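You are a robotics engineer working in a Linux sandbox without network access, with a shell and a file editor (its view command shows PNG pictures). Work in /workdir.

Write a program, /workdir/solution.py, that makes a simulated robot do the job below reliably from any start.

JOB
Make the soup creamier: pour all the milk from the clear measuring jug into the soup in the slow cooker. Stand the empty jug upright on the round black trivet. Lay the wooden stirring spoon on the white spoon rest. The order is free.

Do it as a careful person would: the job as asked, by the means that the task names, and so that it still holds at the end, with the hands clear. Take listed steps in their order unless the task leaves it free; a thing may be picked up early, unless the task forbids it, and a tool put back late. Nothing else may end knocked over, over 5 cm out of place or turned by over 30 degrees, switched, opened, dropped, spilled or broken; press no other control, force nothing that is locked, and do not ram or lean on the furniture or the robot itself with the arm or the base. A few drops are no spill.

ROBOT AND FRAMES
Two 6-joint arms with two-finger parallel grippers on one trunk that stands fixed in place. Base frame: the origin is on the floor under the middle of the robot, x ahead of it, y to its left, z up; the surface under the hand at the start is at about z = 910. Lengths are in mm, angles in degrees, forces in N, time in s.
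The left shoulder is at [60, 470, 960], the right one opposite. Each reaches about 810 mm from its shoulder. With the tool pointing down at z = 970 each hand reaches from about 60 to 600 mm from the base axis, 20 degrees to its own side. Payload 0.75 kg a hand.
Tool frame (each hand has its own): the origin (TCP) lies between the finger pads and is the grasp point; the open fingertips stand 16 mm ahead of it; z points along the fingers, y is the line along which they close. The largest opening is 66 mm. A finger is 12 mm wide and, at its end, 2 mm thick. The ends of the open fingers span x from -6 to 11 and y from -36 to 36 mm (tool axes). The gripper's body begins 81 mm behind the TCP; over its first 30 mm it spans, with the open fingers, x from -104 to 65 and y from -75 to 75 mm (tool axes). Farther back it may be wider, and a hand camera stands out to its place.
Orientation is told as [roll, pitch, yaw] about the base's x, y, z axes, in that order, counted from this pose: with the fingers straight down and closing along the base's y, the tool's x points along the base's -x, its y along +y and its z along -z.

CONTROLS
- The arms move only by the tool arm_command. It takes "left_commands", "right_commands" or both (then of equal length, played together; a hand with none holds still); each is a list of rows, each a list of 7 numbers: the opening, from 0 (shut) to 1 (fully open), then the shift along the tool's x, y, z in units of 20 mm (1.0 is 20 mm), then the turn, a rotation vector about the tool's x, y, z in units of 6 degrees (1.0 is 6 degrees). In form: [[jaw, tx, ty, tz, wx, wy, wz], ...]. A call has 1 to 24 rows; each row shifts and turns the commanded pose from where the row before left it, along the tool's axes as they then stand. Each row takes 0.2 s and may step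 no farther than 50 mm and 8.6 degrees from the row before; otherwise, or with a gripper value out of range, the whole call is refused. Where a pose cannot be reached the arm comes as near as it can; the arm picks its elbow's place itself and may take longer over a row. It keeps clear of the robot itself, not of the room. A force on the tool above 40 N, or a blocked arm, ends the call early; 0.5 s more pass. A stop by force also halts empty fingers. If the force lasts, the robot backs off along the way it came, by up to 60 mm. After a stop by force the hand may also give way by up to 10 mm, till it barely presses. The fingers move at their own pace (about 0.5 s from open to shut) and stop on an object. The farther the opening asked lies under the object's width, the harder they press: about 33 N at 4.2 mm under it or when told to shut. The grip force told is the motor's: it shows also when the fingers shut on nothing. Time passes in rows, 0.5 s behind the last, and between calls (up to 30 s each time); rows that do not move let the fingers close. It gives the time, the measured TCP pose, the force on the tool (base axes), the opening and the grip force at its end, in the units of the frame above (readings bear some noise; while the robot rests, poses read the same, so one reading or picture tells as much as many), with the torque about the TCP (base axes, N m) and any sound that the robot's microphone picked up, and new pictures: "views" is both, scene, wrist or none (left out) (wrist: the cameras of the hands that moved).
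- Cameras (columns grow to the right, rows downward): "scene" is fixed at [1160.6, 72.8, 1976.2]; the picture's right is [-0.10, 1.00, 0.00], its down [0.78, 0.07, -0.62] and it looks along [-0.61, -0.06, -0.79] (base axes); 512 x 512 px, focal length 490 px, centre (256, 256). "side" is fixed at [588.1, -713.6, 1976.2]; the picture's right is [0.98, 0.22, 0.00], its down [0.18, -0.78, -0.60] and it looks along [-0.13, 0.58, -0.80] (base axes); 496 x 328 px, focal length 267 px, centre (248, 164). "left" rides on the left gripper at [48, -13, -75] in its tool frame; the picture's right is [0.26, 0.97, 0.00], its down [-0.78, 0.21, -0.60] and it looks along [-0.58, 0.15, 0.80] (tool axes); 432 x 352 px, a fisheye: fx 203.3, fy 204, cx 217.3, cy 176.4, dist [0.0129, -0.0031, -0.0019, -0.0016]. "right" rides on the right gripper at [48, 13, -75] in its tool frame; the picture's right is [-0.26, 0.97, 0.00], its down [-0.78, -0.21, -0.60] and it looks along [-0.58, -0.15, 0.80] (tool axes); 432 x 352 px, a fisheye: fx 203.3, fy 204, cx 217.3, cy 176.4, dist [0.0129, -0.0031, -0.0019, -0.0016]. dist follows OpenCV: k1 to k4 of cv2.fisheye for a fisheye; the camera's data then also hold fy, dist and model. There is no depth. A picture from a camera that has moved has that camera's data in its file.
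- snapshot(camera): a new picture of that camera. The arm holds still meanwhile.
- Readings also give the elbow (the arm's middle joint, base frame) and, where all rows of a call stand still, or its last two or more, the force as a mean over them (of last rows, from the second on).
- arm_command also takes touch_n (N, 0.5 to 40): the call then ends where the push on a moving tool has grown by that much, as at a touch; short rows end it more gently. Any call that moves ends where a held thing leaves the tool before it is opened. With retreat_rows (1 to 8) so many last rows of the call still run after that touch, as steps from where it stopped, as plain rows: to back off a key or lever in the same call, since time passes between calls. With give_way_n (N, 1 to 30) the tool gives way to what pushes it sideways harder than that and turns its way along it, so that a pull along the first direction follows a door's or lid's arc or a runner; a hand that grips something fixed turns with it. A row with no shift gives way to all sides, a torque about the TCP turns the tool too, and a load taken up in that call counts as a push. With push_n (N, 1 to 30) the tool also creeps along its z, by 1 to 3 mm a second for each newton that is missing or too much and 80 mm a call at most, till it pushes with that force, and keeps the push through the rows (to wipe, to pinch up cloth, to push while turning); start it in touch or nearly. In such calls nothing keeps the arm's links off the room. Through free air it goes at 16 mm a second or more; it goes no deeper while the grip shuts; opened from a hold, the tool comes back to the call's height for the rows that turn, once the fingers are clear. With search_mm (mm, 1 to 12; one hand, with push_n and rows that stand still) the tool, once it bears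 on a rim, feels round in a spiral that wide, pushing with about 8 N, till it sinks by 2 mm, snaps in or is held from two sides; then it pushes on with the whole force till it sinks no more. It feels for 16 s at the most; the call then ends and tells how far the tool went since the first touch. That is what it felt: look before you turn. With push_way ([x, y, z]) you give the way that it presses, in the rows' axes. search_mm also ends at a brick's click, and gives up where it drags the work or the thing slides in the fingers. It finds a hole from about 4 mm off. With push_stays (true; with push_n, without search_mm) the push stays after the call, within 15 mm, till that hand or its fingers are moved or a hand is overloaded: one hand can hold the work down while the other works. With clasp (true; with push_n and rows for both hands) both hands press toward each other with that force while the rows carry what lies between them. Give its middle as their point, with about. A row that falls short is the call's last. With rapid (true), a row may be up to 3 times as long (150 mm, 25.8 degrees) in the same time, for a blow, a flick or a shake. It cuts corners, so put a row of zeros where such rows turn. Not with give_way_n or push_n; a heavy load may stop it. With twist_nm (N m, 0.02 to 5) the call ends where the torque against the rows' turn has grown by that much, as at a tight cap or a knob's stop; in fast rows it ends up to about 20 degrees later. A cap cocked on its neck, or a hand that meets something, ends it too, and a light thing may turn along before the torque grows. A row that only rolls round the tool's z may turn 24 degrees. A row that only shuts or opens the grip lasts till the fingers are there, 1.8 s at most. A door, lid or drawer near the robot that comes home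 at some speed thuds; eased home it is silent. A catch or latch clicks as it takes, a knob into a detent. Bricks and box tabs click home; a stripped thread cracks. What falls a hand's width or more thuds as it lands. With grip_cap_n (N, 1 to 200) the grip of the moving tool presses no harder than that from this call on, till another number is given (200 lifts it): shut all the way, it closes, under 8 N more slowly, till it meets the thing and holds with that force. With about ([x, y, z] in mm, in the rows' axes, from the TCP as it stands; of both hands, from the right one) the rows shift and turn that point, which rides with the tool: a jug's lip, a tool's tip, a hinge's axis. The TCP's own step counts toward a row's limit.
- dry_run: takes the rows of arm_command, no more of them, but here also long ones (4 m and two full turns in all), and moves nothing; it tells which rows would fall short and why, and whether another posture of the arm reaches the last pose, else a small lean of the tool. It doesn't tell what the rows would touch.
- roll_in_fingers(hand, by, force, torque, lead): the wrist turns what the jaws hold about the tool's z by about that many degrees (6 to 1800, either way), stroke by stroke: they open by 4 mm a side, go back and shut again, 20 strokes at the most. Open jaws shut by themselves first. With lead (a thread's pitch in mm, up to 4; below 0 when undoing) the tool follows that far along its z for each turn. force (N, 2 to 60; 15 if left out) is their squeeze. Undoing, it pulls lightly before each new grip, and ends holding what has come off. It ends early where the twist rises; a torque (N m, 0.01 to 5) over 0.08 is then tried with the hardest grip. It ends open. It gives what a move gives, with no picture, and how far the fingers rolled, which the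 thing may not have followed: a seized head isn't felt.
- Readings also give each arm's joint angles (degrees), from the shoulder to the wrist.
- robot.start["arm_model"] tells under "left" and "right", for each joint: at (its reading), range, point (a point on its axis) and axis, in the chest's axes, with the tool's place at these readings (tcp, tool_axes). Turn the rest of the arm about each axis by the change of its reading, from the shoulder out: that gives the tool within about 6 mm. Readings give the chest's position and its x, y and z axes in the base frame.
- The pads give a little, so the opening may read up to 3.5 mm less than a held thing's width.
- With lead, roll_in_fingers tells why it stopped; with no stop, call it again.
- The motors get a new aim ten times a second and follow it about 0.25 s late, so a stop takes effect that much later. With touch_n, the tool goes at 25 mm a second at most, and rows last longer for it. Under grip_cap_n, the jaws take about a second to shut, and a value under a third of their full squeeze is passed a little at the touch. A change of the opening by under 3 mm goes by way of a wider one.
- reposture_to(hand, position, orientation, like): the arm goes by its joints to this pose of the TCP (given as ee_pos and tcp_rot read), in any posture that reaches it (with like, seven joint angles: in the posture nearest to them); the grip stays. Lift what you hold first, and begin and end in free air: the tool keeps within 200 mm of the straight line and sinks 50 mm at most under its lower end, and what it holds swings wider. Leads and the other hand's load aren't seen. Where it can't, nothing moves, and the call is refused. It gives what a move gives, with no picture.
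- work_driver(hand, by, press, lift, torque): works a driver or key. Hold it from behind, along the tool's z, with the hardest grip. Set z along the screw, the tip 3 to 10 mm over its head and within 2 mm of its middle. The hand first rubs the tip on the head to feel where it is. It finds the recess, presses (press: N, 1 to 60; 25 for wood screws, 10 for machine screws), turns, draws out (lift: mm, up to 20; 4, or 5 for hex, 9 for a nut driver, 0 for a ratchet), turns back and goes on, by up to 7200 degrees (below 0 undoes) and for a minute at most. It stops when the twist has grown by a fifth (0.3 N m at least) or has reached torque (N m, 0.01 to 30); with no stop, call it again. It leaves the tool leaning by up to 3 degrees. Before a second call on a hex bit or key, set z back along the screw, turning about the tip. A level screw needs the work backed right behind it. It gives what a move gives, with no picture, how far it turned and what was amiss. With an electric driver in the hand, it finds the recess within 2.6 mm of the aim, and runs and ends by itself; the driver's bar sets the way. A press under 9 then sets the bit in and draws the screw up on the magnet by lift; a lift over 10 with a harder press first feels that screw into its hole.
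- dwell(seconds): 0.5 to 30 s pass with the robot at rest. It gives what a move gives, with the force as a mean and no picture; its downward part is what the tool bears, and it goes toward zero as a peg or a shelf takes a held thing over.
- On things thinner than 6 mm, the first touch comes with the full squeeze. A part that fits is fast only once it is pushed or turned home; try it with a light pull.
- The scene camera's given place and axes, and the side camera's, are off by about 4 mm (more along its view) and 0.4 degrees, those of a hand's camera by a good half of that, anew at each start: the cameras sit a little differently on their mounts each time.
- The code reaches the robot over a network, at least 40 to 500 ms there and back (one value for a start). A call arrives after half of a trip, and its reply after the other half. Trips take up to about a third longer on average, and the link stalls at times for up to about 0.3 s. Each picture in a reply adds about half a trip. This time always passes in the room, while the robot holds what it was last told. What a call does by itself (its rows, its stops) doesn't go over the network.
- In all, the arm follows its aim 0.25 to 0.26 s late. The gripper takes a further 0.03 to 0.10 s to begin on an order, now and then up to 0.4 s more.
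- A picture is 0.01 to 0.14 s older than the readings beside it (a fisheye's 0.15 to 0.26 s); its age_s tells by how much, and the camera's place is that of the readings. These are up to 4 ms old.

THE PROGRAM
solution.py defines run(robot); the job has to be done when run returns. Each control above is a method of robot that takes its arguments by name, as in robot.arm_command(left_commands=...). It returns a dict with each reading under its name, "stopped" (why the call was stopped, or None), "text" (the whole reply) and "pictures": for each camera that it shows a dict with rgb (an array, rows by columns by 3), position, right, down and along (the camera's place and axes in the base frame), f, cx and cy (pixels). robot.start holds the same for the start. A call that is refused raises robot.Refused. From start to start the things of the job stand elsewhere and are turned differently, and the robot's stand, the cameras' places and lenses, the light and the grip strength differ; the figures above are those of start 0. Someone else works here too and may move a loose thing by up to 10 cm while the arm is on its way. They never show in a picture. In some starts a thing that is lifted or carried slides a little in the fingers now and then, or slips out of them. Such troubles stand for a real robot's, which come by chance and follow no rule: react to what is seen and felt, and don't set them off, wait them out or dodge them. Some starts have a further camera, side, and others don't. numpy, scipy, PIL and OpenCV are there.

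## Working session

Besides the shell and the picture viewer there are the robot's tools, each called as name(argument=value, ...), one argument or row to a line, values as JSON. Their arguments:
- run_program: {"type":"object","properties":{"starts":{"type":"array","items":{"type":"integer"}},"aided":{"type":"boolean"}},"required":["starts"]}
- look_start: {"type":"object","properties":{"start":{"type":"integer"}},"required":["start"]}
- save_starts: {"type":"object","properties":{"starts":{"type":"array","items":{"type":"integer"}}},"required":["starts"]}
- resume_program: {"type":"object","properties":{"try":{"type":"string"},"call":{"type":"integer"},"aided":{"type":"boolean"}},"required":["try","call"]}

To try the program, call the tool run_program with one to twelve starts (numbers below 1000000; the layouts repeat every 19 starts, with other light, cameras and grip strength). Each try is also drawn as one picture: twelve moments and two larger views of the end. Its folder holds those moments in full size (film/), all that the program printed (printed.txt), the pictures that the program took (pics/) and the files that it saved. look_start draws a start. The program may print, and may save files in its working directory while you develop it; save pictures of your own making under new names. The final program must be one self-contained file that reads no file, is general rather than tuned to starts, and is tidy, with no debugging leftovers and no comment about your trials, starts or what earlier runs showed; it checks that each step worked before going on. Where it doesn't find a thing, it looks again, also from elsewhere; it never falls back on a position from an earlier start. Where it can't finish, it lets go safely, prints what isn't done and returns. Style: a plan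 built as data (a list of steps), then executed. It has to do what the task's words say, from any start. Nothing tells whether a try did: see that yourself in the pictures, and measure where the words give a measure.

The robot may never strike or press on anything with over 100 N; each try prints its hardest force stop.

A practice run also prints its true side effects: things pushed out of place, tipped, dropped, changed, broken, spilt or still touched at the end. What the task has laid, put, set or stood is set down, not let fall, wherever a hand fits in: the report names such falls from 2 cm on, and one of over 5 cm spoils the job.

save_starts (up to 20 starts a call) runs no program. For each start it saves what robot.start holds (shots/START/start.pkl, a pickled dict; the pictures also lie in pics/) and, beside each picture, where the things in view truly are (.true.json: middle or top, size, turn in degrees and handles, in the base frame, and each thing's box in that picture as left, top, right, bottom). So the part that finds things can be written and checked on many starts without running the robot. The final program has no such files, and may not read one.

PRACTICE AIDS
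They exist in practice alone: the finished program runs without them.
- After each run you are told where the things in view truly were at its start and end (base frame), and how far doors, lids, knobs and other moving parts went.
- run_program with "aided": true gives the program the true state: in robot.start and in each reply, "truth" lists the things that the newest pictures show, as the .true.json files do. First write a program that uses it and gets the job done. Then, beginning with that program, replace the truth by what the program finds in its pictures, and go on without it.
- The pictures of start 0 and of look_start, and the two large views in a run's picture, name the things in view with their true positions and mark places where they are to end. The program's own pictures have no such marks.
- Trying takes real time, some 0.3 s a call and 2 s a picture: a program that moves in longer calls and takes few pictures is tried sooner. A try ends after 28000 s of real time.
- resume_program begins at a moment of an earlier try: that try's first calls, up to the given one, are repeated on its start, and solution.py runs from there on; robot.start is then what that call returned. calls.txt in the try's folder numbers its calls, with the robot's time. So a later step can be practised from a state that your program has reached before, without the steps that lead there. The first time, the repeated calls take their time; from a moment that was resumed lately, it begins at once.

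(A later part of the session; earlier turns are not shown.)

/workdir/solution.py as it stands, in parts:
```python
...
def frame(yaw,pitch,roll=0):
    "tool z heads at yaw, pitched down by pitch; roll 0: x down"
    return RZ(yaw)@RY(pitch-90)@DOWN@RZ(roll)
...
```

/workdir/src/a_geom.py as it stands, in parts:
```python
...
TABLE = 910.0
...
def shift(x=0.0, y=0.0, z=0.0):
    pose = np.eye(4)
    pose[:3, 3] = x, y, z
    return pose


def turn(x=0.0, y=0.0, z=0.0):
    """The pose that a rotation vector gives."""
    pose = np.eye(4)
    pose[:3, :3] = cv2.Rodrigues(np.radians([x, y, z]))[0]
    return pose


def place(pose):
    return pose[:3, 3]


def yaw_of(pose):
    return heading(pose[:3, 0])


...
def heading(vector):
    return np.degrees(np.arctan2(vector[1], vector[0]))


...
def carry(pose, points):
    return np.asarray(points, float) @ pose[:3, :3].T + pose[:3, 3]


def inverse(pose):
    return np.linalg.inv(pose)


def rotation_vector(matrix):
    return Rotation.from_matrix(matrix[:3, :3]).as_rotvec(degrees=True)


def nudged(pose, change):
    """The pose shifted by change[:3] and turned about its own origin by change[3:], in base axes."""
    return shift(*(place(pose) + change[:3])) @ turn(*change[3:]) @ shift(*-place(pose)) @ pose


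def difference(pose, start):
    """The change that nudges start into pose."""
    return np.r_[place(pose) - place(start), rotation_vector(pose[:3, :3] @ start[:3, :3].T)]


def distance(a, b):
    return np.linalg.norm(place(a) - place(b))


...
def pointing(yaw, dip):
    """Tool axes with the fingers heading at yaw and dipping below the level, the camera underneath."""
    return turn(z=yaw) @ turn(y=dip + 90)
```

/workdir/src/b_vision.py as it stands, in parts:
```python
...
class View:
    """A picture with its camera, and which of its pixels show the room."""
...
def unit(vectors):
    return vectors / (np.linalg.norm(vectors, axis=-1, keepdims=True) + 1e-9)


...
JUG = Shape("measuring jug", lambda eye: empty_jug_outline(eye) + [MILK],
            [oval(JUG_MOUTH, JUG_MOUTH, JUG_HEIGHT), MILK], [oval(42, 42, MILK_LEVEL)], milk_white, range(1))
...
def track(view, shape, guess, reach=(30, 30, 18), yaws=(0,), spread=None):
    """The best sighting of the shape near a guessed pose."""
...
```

View /workdir/dev/c.png

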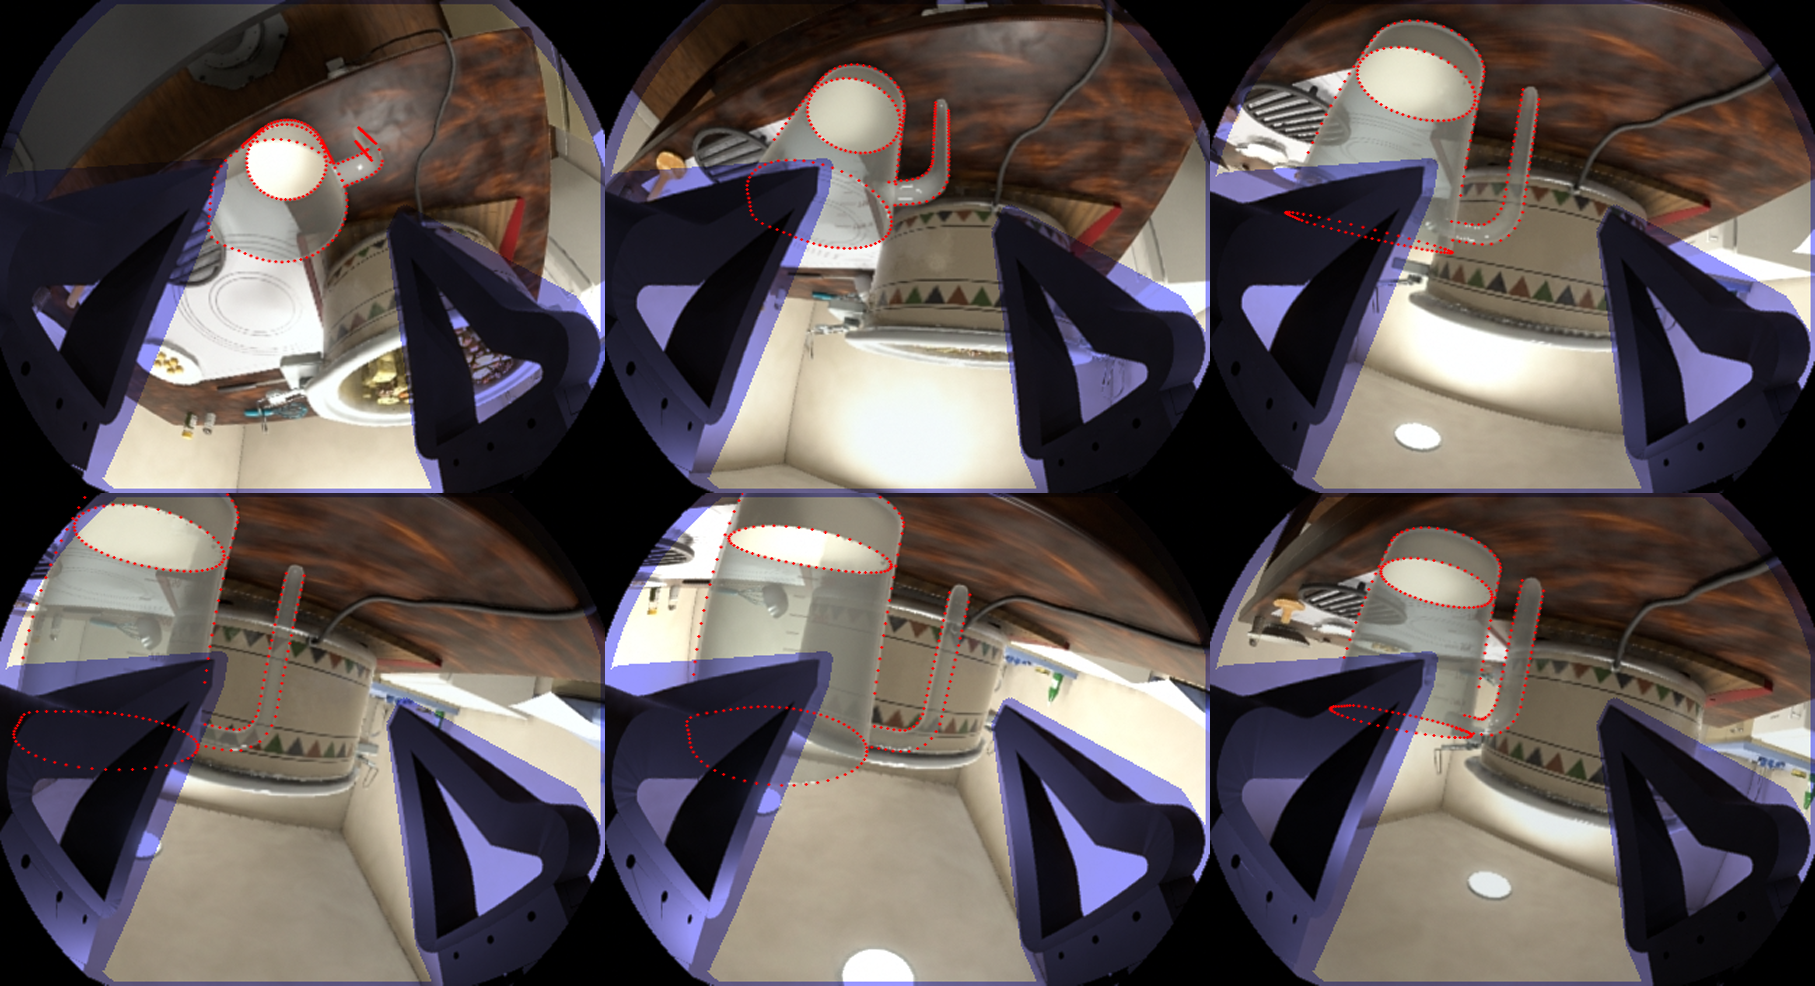

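```bash
cd /workdir/src; cat > c_arm.py <<'E'
# ---------------------------------------------------------------- the arms

FULL_OPENING = 66.0
FINGERTIP = 16.0


class Trouble(Exception):
    """A step did not work."""


def between(start, end, mm, degrees):
    """Poses on the straight way from start to end, no farther apart than mm and degrees."""
    change = difference(end, start)
    count = int(max(1, np.ceil(np.linalg.norm(change[:3]) / mm), np.ceil(np.linalg.norm(change[3:]) / degrees)))
    return [nudged(start, change * (i + 1) / count) for i in range(count)]


class Arm:
    """One arm, moved by poses in the base frame."""

    def __init__(self, robot, side):
        self.robot, self.side, self.reading = robot, side, robot.start
        self.aim = self.home = self.pose
        self.opening = FULL_OPENING
        model = robot.start["arm_model"][side]
        shoulder, elbow, wrist = (np.array(model["point"][i]) for i in (1, 3, 5))
        self.shoulder = shoulder + robot.start["chest position"]
        self.links = [np.linalg.norm(link) for link in (elbow - shoulder, wrist - elbow, model["tcp"] - wrist)]

    @property
    def pose(self):
        roll, pitch, yaw = self.reading[self.side + "_tcp_rot"]
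        return shift(*self.reading[self.side + "_ee_pos"]) @ turn(z=yaw) @ turn(y=pitch) @ turn(x=roll) @ turn(y=180)

    @property
    def width(self):
        return self.reading[self.side + "_gripper_width"]

    def bearing(self, point):
        return heading(point - self.shoulder)

    def stretch(self, pose):
        """The wrist's distance from the shoulder, as a share of the straight arm."""
        return np.linalg.norm(carry(pose, (0, 0, -self.links[2])) - self.shoulder) / sum(self.links[:2])

    def rows(self, poses):
        rows = []
        for before, pose in zip([self.aim, *poses], poses):
            step = inverse(before) @ pose
            rows.append([float(v) for v in (self.opening / FULL_OPENING, *place(step) / 20, *rotation_vector(step) / 6)])
        return rows

    def play(self, poses, **options):
        """Go through the poses, one a row. Tells why the arm stopped early, if it did."""
        for first in range(0, len(poses), 24):
            part = poses[first:first + 24]
            self.reading = self.robot.arm_command(**{self.side + "_commands": self.rows(part)}, **options)
            self.aim = part[-1]
            if self.reading["stopped"] or distance(self.pose, self.aim) > 45:
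                self.aim = self.pose
                return self.reading["stopped"] or "it fell short"
        return None

    def way(self, targets, mm=20, degrees=6):
        poses = []
        for start, end in zip([self.aim, *targets], targets):
            poses += between(start, end, mm, degrees)
        return poses

    def move(self, *targets, mm=20, degrees=6):
        stopped = self.play(self.way(targets, mm, degrees))
        if stopped:
            raise Trouble(f"the {self.side} arm stopped: {stopped}")

    def settle(self, target, within=1.5, tries=4):
        """Make up for the soft joints until the hand rests at the target."""
        for _ in range(tries):
            error = difference(target, self.pose)
            if np.linalg.norm(error[:3]) < within and np.linalg.norm(error[3:]) < within:
                break
            self.move(nudged(self.aim, error), mm=10)

    def wait(self, rows=2):
        self.play([self.aim] * rows)

    def set_opening(self, opening):
        self.opening = opening
        self.wait(3)

    def look(self):
        self.wait(1)
        return View(self.robot.snapshot(camera=self.side)["pictures"][self.side], self.pose, self.width)


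E
cd ../dev; cat > dbg.py <<'E'
import pickle
np.set_printoptions(suppress=True,precision=1,linewidth=200)
def things(t): return {o['name']:o for o in t}
def show(a,tag=''):
    r=a.reading;h=a.side
    extra=[l for l in r['text'].split('\n') if not any(l.startswith(k) for k in('time','left_','right_','chest','left joints','right joints'))]
    print(tag,'t',r['time'],'p',place(a.pose),'err',difference(a.pose,a.aim),'F',r.get(h+'_mean force',r[h+'_force']),'T',r[h+'_torque'],'w',a.width,r[h+'_gripper_force'],'q',np.delete(r[h+'_joint angles'],2),extra)
def tell(robot,name,cam='scene'):
    T=things(robot.snapshot(camera=cam)['truth']); o=T.get(name); print('    TRUE',o); return o
def truepose(T,name):
    o=T[name]; P=shift(o['centre'][0],o['centre'][1],TABLE)@turn(z=o['yaw'])
    return P@shift(x=-14) if 'jug' in name else P
E
cat > e3.py <<'E'
LIP=np.array([-72,0,145.])
def run(robot):
    T=things(robot.start['truth']); L=Arm(robot,'left')
    print(robot.dry_run(left_commands=L.rows([shift(300,260,1130)@pointing(-30,60),shift(280,200,1010)@pointing(0,15),shift(300,300,1050)@pointing(-40,30),shift(380,350,1030)@pointing(-90,25)]))['text'])
    J=truepose(T,'measuring jug'); side=1 if yaw_of(J)>0 else -1; phi=15
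    G=shift(95.5,0,100)@pointing(-90*side,phi)
    C=np.array(T['stoneware crock']['centre']); V=np.array(T['trivet']['centre'])
    L.move(shift(z=90)@J@G@shift(z=-90)@turn(y=20), J@G@shift(z=-80)); show(L,'look')
    f=track(L.look(),JUG,J); print(difference(f.pose,J),f.merit); 
    L.move(f.pose@G@shift(z=-45)); L.settle(f.pose@G@shift(z=-45)); show(L,'pre')
    f=track(L.look(),JUG,f.pose); print(difference(f.pose,J),f.merit); 
    L.set_opening(36); L.move(f.pose@G@shift(z=4),mm=8); show(L,'in'); L.settle(f.pose@G@shift(z=4)); show(L,'in')
    g=track(L.look(),JUG,f.pose); print(difference(g.pose,J),g.merit,g.shown); tell(robot,'measuring jug')
    L.set_opening(0); L.wait(3); show(L,'shut')
    g=track(L.look(),JUG,f.pose); print(difference(g.pose,J),g.merit,g.shown); tell(robot,'measuring jug')
    for dz in(15,15,30):
        L.move(shift(z=dz)@L.aim,mm=5); L.wait(3); show(L,'lift')
        g=track(L.look(),JUG,L.pose@inverse(G)); print(difference(g.pose,L.pose@inverse(G)),g.merit,g.shown); tell(robot,'measuring jug')
    spot=C[:2]-45*unit(C[:2]-L.shoulder[:2])
    def pour(th,z,back=0):
        s=spot-back*unit(C[:2]-L.shoulder[:2])
        c=[shift(*s,z)@turn(z=y+90*side)@turn(y=-th)@shift(*-LIP)@G for y in np.arange(-80,40,0.5)]
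        return min(c,key=L.stretch)
    L.move(shift(z=1270-place(L.aim)[2])@L.aim,mm=15); show(L,'up'); tell(robot,'measuring jug')
    L.move(pour(15,1300,60),mm=12,degrees=3); show(L,'over'); tell(robot,'measuring jug')
    for th,z in((35,1265),(50,1230),(60,1210),(68,1200),(76,1190),(84,1180),(92,1175),(100,1175),(110,1175)):
        P=pour(th,z); L.move(P,mm=6,degrees=1.5); L.wait(3); show(L,'pour %d'%th); print('   jug centre wanted',carry(P@inverse(G),(14,0,72.5)),L.stretch(P).round(3)); L.look(); tell(robot,'measuring jug')
    L.wait(10)
    L.move(*[pour(th,z) for th,z in((84,1180),(60,1210),(35,1265))],pour(0,1310,80),mm=15,degrees=5); show(L,'back'); L.look(); tell(robot,'measuring jug')
    y=L.bearing(V)+30
    P=shift(V[0],V[1],929)@turn(z=y+90*side)@G
    L.move(shift(z=230)@P,shift(z=40)@P); L.settle(shift(z=40)@P); show(L,'above'); L.look(); tell(robot,'measuring jug')
    for i in range(10):
        L.move(shift(z=-5)@L.aim); L.wait(3); show(L,'down'); print('   ',things(L.reading['truth'])['measuring jug'])
    L.set_opening(36); show(L,'open'); L.look(); tell(robot,'measuring jug')
    L.move(L.aim@shift(z=-70),mm=10); L.look(); tell(robot,'measuring jug')
E
cat ../src/a_geom.py ../src/b_vision.py ../src/c_arm.py dbg.py e3.py > ../solution.py
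```

```text
(no output)
```

run_program(
  starts=[0],
  aided=true,
)

```text
start 0: the program ran to its end; ended at 173 s after 126 calls; force stops 0; side effects: none; picture: runs/007_start0/film.png
truly, at the start (base frame, mm): measuring jug middle [380.0, 165.0, 983.0], turned 90.0 degrees; stoneware crock middle [650.0, 250.0, 1055.0], turned 76.0 degrees; trivet middle [420.0, -80.0, 920.0], turned 90.0 degrees; wooden spoon middle [391.0, -369.0, 917.0], turned 104.0 degrees; spoon rest middle [526.0, -372.0, 925.0], turned 87.0 degrees; pepper shaker middle [360.0, -580.0, 954.0], turned 130.0 degrees; carrot piece middle [590.0, 351.0, 1094.0], turned 76.0 degrees; potato chunk middle [583.0, 311.0, 1093.0], turned 76.0 degrees; potato chunk middle [593.0, 349.0, 1072.0], turned 76.0 degrees; potato chunk middle [592.0, 311.0, 1072.0], turned 76.0 degrees; carrot piece middle [574.0, 273.0, 1093.0], turned 76.0 degrees; beef crumble middle [600.0, 313.0, 1094.0], turned 76.0 degrees; potato chunk middle [591.0, 311.0, 1040.0], turned 76.0 degrees; melting cheese piece middle [626.0, 348.0, 1097.0], turned 76.0 degrees; potato chunk middle [589.0, 275.0, 1072.0], turned 76.0 degrees; carrot piece middle [603.0, 285.0, 1094.0], turned 76.0 degrees
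truly, at the end (base frame, mm): measuring jug middle [444.0, -58.0, 1001.0], turned 66.0 degrees; stoneware crock middle [650.0, 250.0, 1055.0], turned 76.0 degrees; trivet middle [420.0, -80.0, 920.0], turned 90.0 degrees; wooden spoon middle [391.0, -369.0, 917.0], turned 104.0 degrees; spoon rest middle [526.0, -372.0, 925.0], turned 87.0 degrees; left lid clip middle [602.0, 34.0, 1111.0], turned to 16.0 degrees (shut 90.0, open 16.0); pepper shaker middle [360.0, -580.0, 954.0], turned 130.0 degrees; potato chunk middle [620.0, 175.0, 1072.0], turned 76.0 degrees; potato chunk middle [618.0, 175.0, 1095.0], turned 76.0 degrees; potato chunk middle [609.0, 234.0, 998.0], turned -33.0 degrees; potato chunk middle [664.0, 154.0, 1069.0], turned 76.0 degrees; potato chunk middle [669.0, 139.0, 1094.0], turned 76.0 degrees; beef crumble middle [661.0, 167.0, 1098.0], turned 76.0 degrees; carrot piece middle [574.0, 273.0, 1093.0], turned 76.0 degrees; beef chunk middle [588.0, 276.0, 1044.0], turned 76.0 degrees; potato chunk middle [590.0, 274.0, 1010.0], turned 76.0 degrees
truly, parts that move: right lid clip turns from 90 (shut) to 16 (open) degrees: 16 at the start, 16 to 16 on the way, 16 at the end; left lid clip turns from 90 (shut) to 16 (open) degrees: 16 at the start, 16 to 16 on the way, 16 at the end
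size': [173.0, 120.0, 145.0], 'yaw': 66.0, 'tilt': 4, 'foot_top_z': [945.0, 1102.0], 'handles': [[472.0, 16.0, 1032.0]]}
down t 154.1 p [ 462.     7.5 1052. ] err [ 2.  -1.4 -0.9  0.7 -0.5 -0.3] F [1.49, -0.59, 3.82] T [0.11, 0.19, -0.34] w 8.3 32.2 q [  58.5   21.1   92.2 -101.6   31.2  112.7] []
    {'name': 'measuring jug', 'centre': [440.0, -57.0, 1019.0], 'size': [173.0, 120.0, 145.0], 'yaw': 66.0, 'tilt': 4, 'foot_top_z': [941.0, 1097.0], 'handles': [[472.0, 17.0, 1028.0]]}
down t 156.6 p [ 461.8    8.  1045.5] err [ 1.8 -0.9 -2.4  0.8 -0.5 -0.2] F [-0.01, 2.57, 2.95] T [0.12, 0.15, -0.37] w 8.3 33.0 q [  58.5   21.5   92.8 -103.1   31.4  114.5] []
    {'name': 'measuring jug', 'centre': [440.0, -56.0, 1012.0], 'size': [173.0, 120.0, 145.0], 'yaw': 66.0, 'tilt': 4, 'foot_top_z': [934.0, 1091.0], 'handles': [[472.0, 17.0, 1021.0]]}
down t 159.2 p [ 461.9    7.5 1041.2] err [ 1.9 -1.4 -1.7  0.7 -0.5 -0.2] F [1.45, -0.44, 4.21] T [0.09, 0.24, -0.34] w 8.3 32.7 q [  58.5   21.9   93.  -104.2   31.6  115.8] []
    {'name': 'measuring jug', 'centre': [440.0, -57.0, 1008.0], 'size': [173.0, 120.0, 145.0], 'yaw': 66.0, 'tilt': 4, 'foot_top_z': [930.0, 1087.0], 'handles': [[472.0, 17.0, 1017.0]]}
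down t 161.8 p [ 462.2    7.2 1036.6] err [ 2.2 -1.7 -1.3  0.4 -0.4 -0.2] F [1.49, -0.14, 4.73] T [0.08, 0.29, -0.36] w 8.3 32.8 q [  58.5   22.3   93.3 -105.4   31.8  117.6] []
    {'name': 'measuring jug', 'centre': [440.0, -57.0, 1005.0], 'size': [173.0, 120.0, 145.0], 'yaw': 66.0, 'tilt': 4, 'foot_top_z': [927.0, 1083.0], 'handles': [[472.0, 16.0, 1013.0]]}
down t 164.4 p [ 462.5    7.  1035.3] err [ 2.5 -1.9  2.4 -0.1 -0.4 -0. ] F [0.95, 0.88, 5.29] T [0.0, 0.37, -0.31] w 8.1 33.0 q [  58.5   22.5   93.5 -106.4   32.   119.1] []
    {'name': 'measuring jug', 'centre': [440.0, -57.0, 1004.0], 'size': [173.0, 120.0, 145.0], 'yaw': 66.0, 'tilt': 4, 'foot_top_z': [928.0, 1081.0], 'handles': [[472.0, 16.0, 1012.0]]}
open t 166.1 p [ 462.4    7.1 1034.5] err [ 2.4 -1.8  1.6  0.1 -0.5 -0.1] F [-0.44, 2.31, 3.64] T [0.04, -0.01, -0.14] w 36.4 0.0 q [  58.5   22.6   93.5 -106.4   32.   118.9] []
    TRUE {'name': 'measuring jug', 'centre': [444.0, -58.0, 1001.0], 'size': [173.0, 120.0, 145.0], 'yaw': 66.0, 'tilt': 0, 'foot_top_z': [929.0, 1074.0], 'handles': [[476.0, 15.0, 1009.0]]}
    TRUE {'name': 'measuring jug', 'centre': [444.0, -58.0, 1001.0], 'size': [173.0, 120.0, 145.0], 'yaw': 66.0, 'tilt': 0, 'foot_top_z': [929.0, 1074.0], 'handles': [[476.0, 15.0, 1009.0]]}
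```

```bash
cd /workdir; ls; cat src/a_geom.py; cat src/c_arm.py
```

```text
dev
pics
runs
shots
solution.py
src
start0
from dataclasses import dataclass
from functools import cached_property
from typing import Callable

import cv2
import numpy as np
from scipy import fft
from scipy.spatial.transform import Rotation

TABLE = 910.0


# ---------------------------------------------------------------- poses (4 x 4; mm, degrees)

def shift(x=0.0, y=0.0, z=0.0):
    pose = np.eye(4)
    pose[:3, 3] = x, y, z
    return pose


def turn(x=0.0, y=0.0, z=0.0):
    """The pose that a rotation vector gives."""
    pose = np.eye(4)
    pose[:3, :3] = cv2.Rodrigues(np.radians([x, y, z]))[0]
    return pose


def place(pose):
    return pose[:3, 3]


def yaw_of(pose):
    return heading(pose[:3, 0])


def tilt_of(pose):
    return np.degrees(np.arccos(np.clip(pose[2, 2], -1, 1)))


def heading(vector):
    return np.degrees(np.arctan2(vector[1], vector[0]))


def wrap(angle):
    return (angle + 180) % 360 - 180


def carry(pose, points):
    return np.asarray(points, float) @ pose[:3, :3].T + pose[:3, 3]


def inverse(pose):
    return np.linalg.inv(pose)


def rotation_vector(matrix):
    return Rotation.from_matrix(matrix[:3, :3]).as_rotvec(degrees=True)


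def nudged(pose, change):
    """The pose shifted by change[:3] and turned about its own origin by change[3:], in base axes."""
    return shift(*(place(pose) + change[:3])) @ turn(*change[3:]) @ shift(*-place(pose)) @ pose


def difference(pose, start):
    """The change that nudges start into pose."""
    return np.r_[place(pose) - place(start), rotation_vector(pose[:3, :3] @ start[:3, :3].T)]


def distance(a, b):
    return np.linalg.norm(place(a) - place(b))


def flat_distance(a, b):
    return np.linalg.norm(place(a)[:2] - place(b)[:2])


def pointing(yaw, dip):
    """Tool axes with the fingers heading at yaw and dipping below the level, the camera underneath."""
    return turn(z=yaw) @ turn(y=dip + 90)


# ---------------------------------------------------------------- the arms

FULL_OPENING = 66.0
FINGERTIP = 16.0


class Trouble(Exception):
    """A step did not work."""


def between(start, end, mm, degrees):
    """Poses on the straight way from start to end, no farther apart than mm and degrees."""
    change = difference(end, start)
    count = int(max(1, np.ceil(np.linalg.norm(change[:3]) / mm), np.ceil(np.linalg.norm(change[3:]) / degrees)))
    return [nudged(start, change * (i + 1) / count) for i in range(count)]


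class Arm:
    """One arm, moved by poses in the base frame."""

    def __init__(self, robot, side):
        self.robot, self.side, self.reading = robot, side, robot.start
        self.aim = self.home = self.pose
        self.opening = FULL_OPENING
        model = robot.start["arm_model"][side]
        shoulder, elbow, wrist = (np.array(model["point"][i]) for i in (1, 3, 5))
        self.shoulder = shoulder + robot.start["chest position"]
        self.links = [np.linalg.norm(link) for link in (elbow - shoulder, wrist - elbow, model["tcp"] - wrist)]

    @property
    def pose(self):
        roll, pitch, yaw = self.reading[self.side + "_tcp_rot"]
        return shift(*self.reading[self.side + "_ee_pos"]) @ turn(z=yaw) @ turn(y=pitch) @ turn(x=roll) @ turn(y=180)

    @property
    def width(self):
        return self.reading[self.side + "_gripper_width"]

    def bearing(self, point):
        return heading(point - self.shoulder)

    def stretch(self, pose):
        """The wrist's distance from the shoulder, as a share of the straight arm."""
        return np.linalg.norm(carry(pose, (0, 0, -self.links[2])) - self.shoulder) / sum(self.links[:2])

    def rows(self, poses):
        rows = []
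        for before, pose in zip([self.aim, *poses], poses):
            step = inverse(before) @ pose
            rows.append([float(v) for v in (self.opening / FULL_OPENING, *place(step) / 20, *rotation_vector(step) / 6)])
        return rows

    def play(self, poses, **options):
        """Go through the poses, one a row. Tells why the arm stopped early, if it did."""
        for first in range(0, len(poses), 24):
            part = poses[first:first + 24]
            self.reading = self.robot.arm_command(**{self.side + "_commands": self.rows(part)}, **options)
            self.aim = part[-1]
            if self.reading["stopped"] or distance(self.pose, self.aim) > 45:
                self.aim = self.pose
                return self.reading["stopped"] or "it fell short"
        return None

    def way(self, targets, mm=20, degrees=6):
        poses = []
        for start, end in zip([self.aim, *targets], targets):
            poses += between(start, end, mm, degrees)
        return poses

    def move(self, *targets, mm=20, degrees=6):
        stopped = self.play(self.way(targets, mm, degrees))
        if stopped:
            raise Trouble(f"the {self.side} arm stopped: {stopped}")

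    def settle(self, target, within=1.5, tries=4):
        """Make up for the soft joints until the hand rests at the target."""
        for _ in range(tries):
            error = difference(target, self.pose)
            if np.linalg.norm(error[:3]) < within and np.linalg.norm(error[3:]) < within:
                break
            self.move(nudged(self.aim, error), mm=10)

    def wait(self, rows=2):
        self.play([self.aim] * rows)

    def set_opening(self, opening):
        self.opening = opening
        self.wait(3)

    def look(self):
        self.wait(1)
        return View(self.robot.snapshot(camera=self.side)["pictures"][self.side], self.pose, self.width)
```

```bash
cd /workdir; cat src/b_vision.py
```

```text
# ---------------------------------------------------------------- pictures

LENS_CIRCLE = 1.08      # radians from a fisheye's axis that hold picture
FINGER = np.array([(14, -3, 5), (5, -3, 5), (-19, 4, -60), (-14, 4, -75), (28, 4, -48), (29, 22, -47),
                   (29, 22, -60), (23, 25, -75), (-14, 25, -75)], float)


class View:
    """A picture with its camera, and which of its pixels show the room."""

    def __init__(self, picture, tool=None, opening=None):
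        self.lens = picture
        self.rgb = np.asarray(picture["rgb"], np.float32)
        self.eye = np.asarray(picture["position"], float)
        self.axes = np.array([picture["right"], picture["down"], picture["along"]], float)
        self.on_hand = tool is not None
        self.shown = np.zeros(self.rgb.shape[:2], np.float32)
        self.shown[3:-3, 3:-3] = 1
        if self.on_hand:
            rows, columns = np.indices(self.shown.shape)
            self.shown[np.hypot(columns - picture["cx"], rows - picture["cy"]) > LENS_CIRCLE * picture["f"]] = 0
            for side in (-1, 1):
                self.hide(carry(tool, (FINGER + (0, opening / 2, 0)) * (1, side, 1)))

    def project(self, points):
        x, y, z = np.moveaxis((points - self.eye) @ self.axes.T, -1, 0)
        lens = self.lens
        if lens.get("model") == "fisheye":
            radius = np.hypot(x, y) + 1e-9
            angle = np.arctan2(radius, z)
            scale = angle * np.polyval([*lens["dist"][::-1], 1], np.minimum(angle, 1.4) ** 2) / radius
        else:
            scale = 1 / np.maximum(z, 1)
        return np.stack([lens["cx"] + lens["f"] * scale * x, lens["cy"] + lens.get("fy", lens["f"]) * scale * y], -1)

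    def hide(self, corners):
        """Rule out the pixels that a convex body covers."""
        hull = cv2.convexHull(np.int32(np.round(self.project(corners))))
        cv2.fillConvexPoly(self.shown, hull, 0)
        cv2.polylines(self.shown, [hull], True, 0, 7)

    @cached_property
    def smooth(self):
        return cv2.GaussianBlur(self.rgb, (0, 0), 0.7)

    @cached_property
    def edges(self):
        return edge_directions(self.smooth, self.white)

    def edge_along(self, pixels, normals):
        """At each pixel, how well an edge with that normal shows, from -1 to 1."""
        return (sample(self.edges, pixels) * doubled(normals)).sum(-1) * sample(self.shown, pixels)

    @cached_property
    def white(self):
        """The colour of white things on the table in this picture."""
        rgb, shown = self.from_above(TABLE, TABLE_AREA, 10.0)
        pixels = rgb[shown > 0.5] if (shown > 0.5).sum() > 200 else self.rgb.reshape(-1, 3)
        level = pixels.min(1)
        return np.maximum(pixels[level >= np.percentile(level, 92)].mean(0), 100)

    def from_above(self, height, area, pitch):
        """The picture laid flat on a level plane; rows run along y and columns along x."""
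        x, y = np.meshgrid(np.arange(area[0], area[1], pitch), np.arange(area[2], area[3], pitch))
        pixels = self.project(np.stack([x, y, np.full_like(x, height)], -1))
        return sample(self.smooth, pixels), sample(self.shown, pixels)


def sample(image, pixels):
    return cv2.remap(image, np.ascontiguousarray(pixels, np.float32), None, cv2.INTER_LINEAR)


def edge_directions(rgb, white):
    """Per pixel, the direction across its edge as a doubled angle, of length 1 where the edge is clear."""
    dx, dy = (cv2.Sobel(rgb, -1, *order, scale=1 / 8) for order in ((1, 0), (0, 1)))
    xx, yy, xy = (cv2.GaussianBlur(part.mean(2), (0, 0), 0.7) for part in (dx * dx, dy * dy, dx * dy))
    faint = float(0.012 * white.mean()) ** 2
    return np.dstack([xx - yy, 2 * xy]) / (xx + yy + faint)[..., None]


def doubled(normals):
    x, y = normals[..., 0], normals[..., 1]
    return np.stack([x * x - y * y, 2 * x * y], -1)


def unit(vectors):
    return vectors / (np.linalg.norm(vectors, axis=-1, keepdims=True) + 1e-9)


def across(tangents):
    return unit(tangents[..., ::-1] * (1, -1))


# ---------------------------------------------------------------- the shapes of the things

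TABLE_AREA = (150.0, 950.0, -800.0, 620.0)

JUG_HEIGHT, JUG_FOOT, JUG_MOUTH, SPOUT, MILK_LEVEL = 145.0, 50.0, 60.0, 12.0, 28.0
HANDLE_THICKNESS, HANDLE_WIDTH = 10.0, 21.0
HANDLE_LINE = [(93, 33), (96.3, 114), (95, 121), (91, 128), (85, 132), (77, 133.5), (62, 133.5)]
CROCK_HEIGHT, CROCK_OPENING, CROCK_OUTSIDE = 217.0, (139.0, 108.0), (172.0, 140.0)
TRIVET_HEIGHT, TRIVET_RADIUS = 19.0, 90.0
SPOON_PROFILE = [(-164.5, 2), (-160, 8), (-153, 12.8), (-143, 13.6), (-36, 11.2), (24, 9.9), (51, 10.3), (60, 14.2),
                 (73, 21.5), (85, 27), (102, 31.6), (121, 33.5), (138, 32.2), (153, 27.3), (160, 19), (164.5, 7)]
REST_PROFILE = [(-109, 6), (-103.5, 17), (-91, 22.7), (-17, 24), (-1.5, 35.5), (16, 43.5), (44, 47.5), (70, 44.5),
                (88, 36), (100, 25), (109, 10)]


@dataclass(frozen=True)
class Shape:
    """How a thing looks, in its own frame: origin on the table, x along the thing."""
    name: str
    outline: Callable       # the eye's place -> the lines that show as edges
    level_lines: list       # those of them that are level and the same from everywhere
    patch: list             # level rings that bound a part of known colour
    colour: Callable        # white-balanced pixels -> how well each fits that colour, 0 to 1
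    yaws: range


def oval(a, b, z, count=48):
    angles = np.linspace(0, 2 * np.pi, count + 1)
    return np.c_[a * np.cos(angles), b * np.sin(angles), np.full(count + 1, z)]


def evenly(line, step):
    line = np.asarray(line, float)
    length = np.r_[0, np.cumsum(np.linalg.norm(np.diff(line, axis=0), axis=1))]
    marks = np.linspace(0, length[-1], max(3, int(length[-1] / step) + 1))
    return np.stack([np.interp(marks, length, column) for column in line.T], -1)


def mirrored(profile, z):
    half = np.c_[profile, np.full(len(profile), z)]
    return evenly(np.vstack([half, half[::-1] * (1, -1, 1), half[:1]]), 7)


def ramp(value, zero, one):
    return np.clip((value - zero) / (one - zero), 0, 1)


def saturation(rgb):
    return 1 - rgb.min(-1) / (rgb.max(-1) + 0.02)


def white_glaze(rgb):
    return ramp(rgb.min(-1), 0.5, 0.75) * ramp(saturation(rgb), 0.35, 0.2)


def milk_white(rgb):
    return ramp(rgb.min(-1), 0.2, 0.35) * ramp(saturation(rgb), 0.4, 0.25)


def cast_iron(rgb):
    return ramp(rgb.max(-1), 0.75, 0.5) * ramp(saturation(rgb), 0.5, 0.3)


def light_wood(rgb):
    return ramp(rgb[..., 1], 0.22, 0.36) * ramp(1 - rgb[..., 2] / (rgb[..., 0] + 0.02), 0.15, 0.35)


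def jug_rim():
    rim = oval(1, 1, JUG_HEIGHT, 60)
    from_spout = np.arctan2(rim[:, 1], -rim[:, 0])
    rim[:, :2] *= (JUG_MOUTH + SPOUT * np.exp(-(from_spout / 0.3) ** 2))[:, None]
    return rim


RIM = jug_rim()
MILK = oval(JUG_FOOT - 0.6, JUG_FOOT - 0.6, MILK_LEVEL, 52)
HANDLE = evenly([(x, 0, z) for x, z in HANDLE_LINE], 4.5)


def handle_outline(eye):
    tangent = unit(np.gradient(HANDLE, axis=0))
    out = unit(np.cross(tangent, HANDLE - eye))
    edge = out * HANDLE_THICKNESS / 2
    edge[:, 1] += np.tanh(5 * out[:, 1]) * (HANDLE_WIDTH - HANDLE_THICKNESS) / 2
    return [HANDLE + edge, HANDLE - edge]


def empty_jug_outline(eye):
    taper = (JUG_MOUTH - JUG_FOOT) / JUG_HEIGHT
    half = np.arccos(np.clip((JUG_FOOT + taper * eye[2]) / (np.hypot(*eye[:2]) + 1e-9), -1, 0.99))
    facing = np.radians(heading(eye)) + half * np.linspace(-1, 1, 21)
    lines = [RIM, np.c_[JUG_FOOT * np.cos(facing), JUG_FOOT * np.sin(facing), np.ones(21)]]
    heights = np.linspace(6, 105, 15)
    for angle in facing[[0, -1]]:
        radii = JUG_FOOT + taper * heights
        lines.append(np.c_[radii * np.cos(angle), radii * np.sin(angle), heights])
    return lines + handle_outline(eye)


def flat_shape(name, lines, patch, colour, yaws):
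    return Shape(name, lambda eye: lines, lines, patch, colour, yaws)


JUG = Shape("measuring jug", lambda eye: empty_jug_outline(eye) + [MILK],
            [oval(JUG_MOUTH, JUG_MOUTH, JUG_HEIGHT), MILK], [oval(42, 42, MILK_LEVEL)], milk_white, range(1))
CROCK = flat_shape("slow cooker", [oval(*CROCK_OPENING, CROCK_HEIGHT - 9, 72), oval(*CROCK_OUTSIDE, CROCK_HEIGHT - 6, 72)],
                   [oval(166, 134, CROCK_HEIGHT - 6), oval(146, 115, CROCK_HEIGHT - 6)], white_glaze, range(0, 180, 6))
TRIVET = flat_shape("trivet", [oval(89, 89, TRIVET_HEIGHT - 3, 72)],
                    [oval(88, 88, TRIVET_HEIGHT - 3), oval(78, 78, TRIVET_HEIGHT - 3)], cast_iron, range(1))
SPOON = flat_shape("wooden spoon", [mirrored(SPOON_PROFILE, 6)], [mirrored(SPOON_PROFILE, 6)], light_wood, range(0, 360, 3))
REST = flat_shape("spoon rest", [mirrored(REST_PROFILE, 22)], [mirrored(REST_PROFILE, 22)], white_glaze, range(0, 360, 4))


# ---------------------------------------------------------------- finding a shape in a picture

@dataclass
class Sighting:
    pose: np.ndarray
    shown: float        # the share of the outline that lies in view
    matched: float      # the share of the whole outline that lies on edges of the picture
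    colour: float

    @property
    def merit(self):
        return self.matched / max(self.shown, 0.6) * min(1.0, self.colour / 0.6)


def trace(view, outline, pose):
    """The outline's points in the thing's frame, and their pixels and normals in the picture."""
    lines = outline(carry(inverse(pose), view.eye))
    points = np.vstack(lines)
    tangents = unit(np.vstack([np.gradient(line, axis=0) for line in lines]))
    pixels = view.project(carry(pose, points))
    return points, pixels, across(view.project(carry(pose, points + tangents)) - pixels)


def nearest_edges(view, pixels, normals, reach):
    """Along each normal, the offset of the likeliest edge and how clear it is (0 to 1)."""
    steps = np.arange(-reach - 1, reach + 1.01, 0.5)
    probes = pixels[:, None] + normals[:, None] * steps[:, None]
    beside = across(normals)[:, None] * 1.3
    profile = sum(sample(view.smooth, probes + side * beside) for side in (-1, 0, 1)) / 3
    slope = np.sqrt(((profile[:, 2:] - profile[:, :-2]) ** 2).mean(2))
    before, here, after = slope[:, :-2], slope[:, 1:-1], slope[:, 2:]
    steps, probes = steps[2:-2], probes[:, 2:-2]
    clear = ramp(view.edge_along(probes, normals[:, None]), 0.05, 0.5) * (here > before) * (here >= after)
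    rank = clear * here ** 0.4 * np.exp(-(steps / reach) ** 2)
    best = np.arange(len(pixels)), rank.argmax(1)
    peak = (after[best] - before[best]) / (2 * here[best] - before[best] - after[best] + 1e-6)
    return steps[best[1]] + 0.25 * np.clip(peak, -1, 1), clear[best]


def polish(view, shape, pose, prior, spread):
    """Pull the pose onto the picture's edges; it is held to the prior by the spread of its six parts."""
    probes = 0.1 * np.eye(6)
    for reach in (6, 5, 4, 3, 2.5, 2, 2):
        points, pixels, normals = trace(view, shape.outline, pose)
        offsets, clear = nearest_edges(view, pixels, normals, reach)
        slopes = np.stack([((view.project(carry(nudged(pose, probe), points)) - pixels) * normals).sum(1) / 0.1
                           for probe in probes], 1)
        astray, change, noise = difference(pose, prior), np.zeros(6), reach / 3
        for _ in range(4):
            weights = clear / (noise ** 2 + (offsets - slopes @ change) ** 2) / 2
            change = np.linalg.solve(slopes.T * weights @ slopes + np.diag(spread ** -2),
                                     slopes.T * weights @ offsets - astray / spread ** 2)
        pose = nudged(pose, change)
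    return judge(view, shape, pose)


def judge(view, shape, pose):
    _, pixels, normals = trace(view, shape.outline, pose)
    offsets, clear = nearest_edges(view, pixels, normals, 2.5)
    shown = sample(view.shown, pixels[None])[0]
    mask, half = patch_mask(shape, 0, 4.0)
    inside = np.c_[(columns - half) * 4.0, (rows - half) * 4.0, np.full(len(rows), shape.patch[0][0, 2])]
    spots = view.project(carry(pose, inside))[None]
    seen = sample(view.shown, spots)
    colour = (shape.colour(sample(view.smooth, spots) / view.white) * seen).sum() / (seen.sum() + 1)
    return Sighting(pose, shown.mean(), (clear * ramp(np.abs(offsets), 1.8, 0.8)).mean(), colour)


def patch_mask(shape, yaw, pitch):
    half = int(np.linalg.norm(shape.patch[0][:, :2], axis=1).max() / pitch) + 1
    mask = np.zeros((2 * half + 1,) * 2, np.float32)
    cv2.fillPoly(mask, [np.int32(np.round(carry(turn(z=yaw), ring)[:, :2] / pitch)) + half for ring in shape.patch], 1)
    return mask, half


def line_kernel(line, yaw, pitch):
    line = carry(turn(z=yaw), evenly(line, pitch))[:, :2]
    half = int(np.abs(line).max() / pitch) + 2
    kernel = np.zeros((2 * half + 1, 2 * half + 1, 2), np.float32)
    columns, rows = (np.int32(np.round(line / pitch)) + half).T
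    np.add.at(kernel, (rows, columns), doubled(across(np.gradient(line, axis=0))) / len(line))
    return kernel


def candidates(view, shape, area, floor, count=4, pitch=4.0):
    """The level poses in the area at which the shape's level lines and colour fit best."""
    rgb, shown = view.from_above(floor + shape.patch[0][0, 2], area, pitch)
    size = [fft.next_fast_len(int(n + 180 / pitch), True) for n in shown.shape]
    tint = fft.rfft2(np.float32((shape.colour(rgb / view.white) - 0.5) * shown), size)
    fields = []
    for line in shape.level_lines:
        rgb, shown = view.from_above(floor + line[0, 2], area, pitch)
        inside = cv2.erode(shown, np.ones((3, 3), np.uint8))
        fields += [fft.rfft2(part * inside, size) for part in cv2.split(edge_directions(rgb, view.white))]

    def correlate(spectra, kernels):
        product = 0
        for spectrum, kernel in zip(spectra, kernels):
            padded = np.zeros(size, np.float32)
            span = np.arange(len(kernel)) - len(kernel) // 2
            padded[np.ix_(-span, -span)] = kernel
            product = product + spectrum * fft.rfft2(padded)
        return fft.irfft2(product, size)[:shown.shape[0], :shown.shape[1]]

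    scores = []
    for yaw in shape.yaws:
        lines = [part for line in shape.level_lines for part in cv2.split(line_kernel(line, yaw, pitch))]
        mask, _ = patch_mask(shape, yaw, pitch)
        scores.append(correlate(fields, lines) * (0.5 + correlate([tint], [mask / mask.sum()])))
    score, which = np.max(scores, 0), np.argmax(scores, 0)
    for _ in range(count):
        row, column = np.unravel_index(score.argmax(), score.shape)
        yield shift(area[0] + column * pitch, area[2] + row * pitch, floor) @ turn(z=shape.yaws[which[row, column]])
        cv2.circle(score, (int(column), int(row)), int(25 / pitch), -1, -1)


def handle_turns(view, pose):
    """The jug's pose turned about its axis to the two yaws at which handle and spout fit best."""
    def outline(eye):
        return handle_outline(eye) + [RIM[22:39]]
    poses = [pose @ turn(z=yaw) for yaw in range(0, 360, 3)]
    traces = [trace(view, outline, turned) for turned in poses]
    score = view.edge_along(np.array([t[1] for t in traces]), np.array([t[2] for t in traces])).mean(1)
    first = score.argmax()
    score[np.abs(wrap(3 * (np.arange(len(poses)) - first))) < 20] = -1
    return [poses[first], poses[score.argmax()]]


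def spread_of(view):
    """How far a level thing may seem out of place and tilted, given how well the camera's pose is known."""
    return np.array([30, 30, 10, 3, 3, 30.0] if view.on_hand else [30, 30, 4, 0.4, 0.4, 30.0])


def search(view, shape, area=TABLE_AREA, floor=TABLE):
    """The best sighting of the shape standing anywhere in the area."""
    found, spread = [], spread_of(view)
    for pose in candidates(view, shape, area, floor):
        if shape is JUG:
            round_body = flat_shape(shape.name, shape.level_lines, shape.patch, shape.colour, shape.yaws)
            body = polish(view, round_body, pose, pose, spread).pose
            found += [polish(view, shape, turned, shift(*place(pose)) @ turn(z=yaw_of(turned)), spread)
                      for turned in handle_turns(view, body)]
        else:
            found.append(polish(view, shape, pose, pose, spread))
    return max(found, key=lambda sighting: sighting.merit)


def track(view, shape, guess, reach=(30, 30, 18), yaws=(0,), spread=None):
    """The best sighting of the shape near a guessed pose."""
    spread = spread_of(view) if spread is None else np.array(spread, float)
    moves = np.stack(np.meshgrid(*(np.arange(-r, r + 1, 3.0) for r in reach)), -1).reshape(-1, 3)
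    tried = []
    for yaw in yaws:
        pose = guess @ turn(z=yaw)
        points, _, normals = trace(view, shape.outline, pose)
        score = view.edge_along(view.project(carry(pose, points[::2]) + moves[:, None]), normals[::2]).mean(1)
        for _ in range(3):
            move = moves[score.argmax()]
            tried.append((score.max(), shift(*move) @ pose))
            score[np.linalg.norm(moves - move, axis=1) < 10] = -1
    tried.sort(key=lambda entry: -entry[0])
    return max((polish(view, shape, pose, guess, spread) for _, pose in tried[:4]), key=lambda found: found.merit)
```

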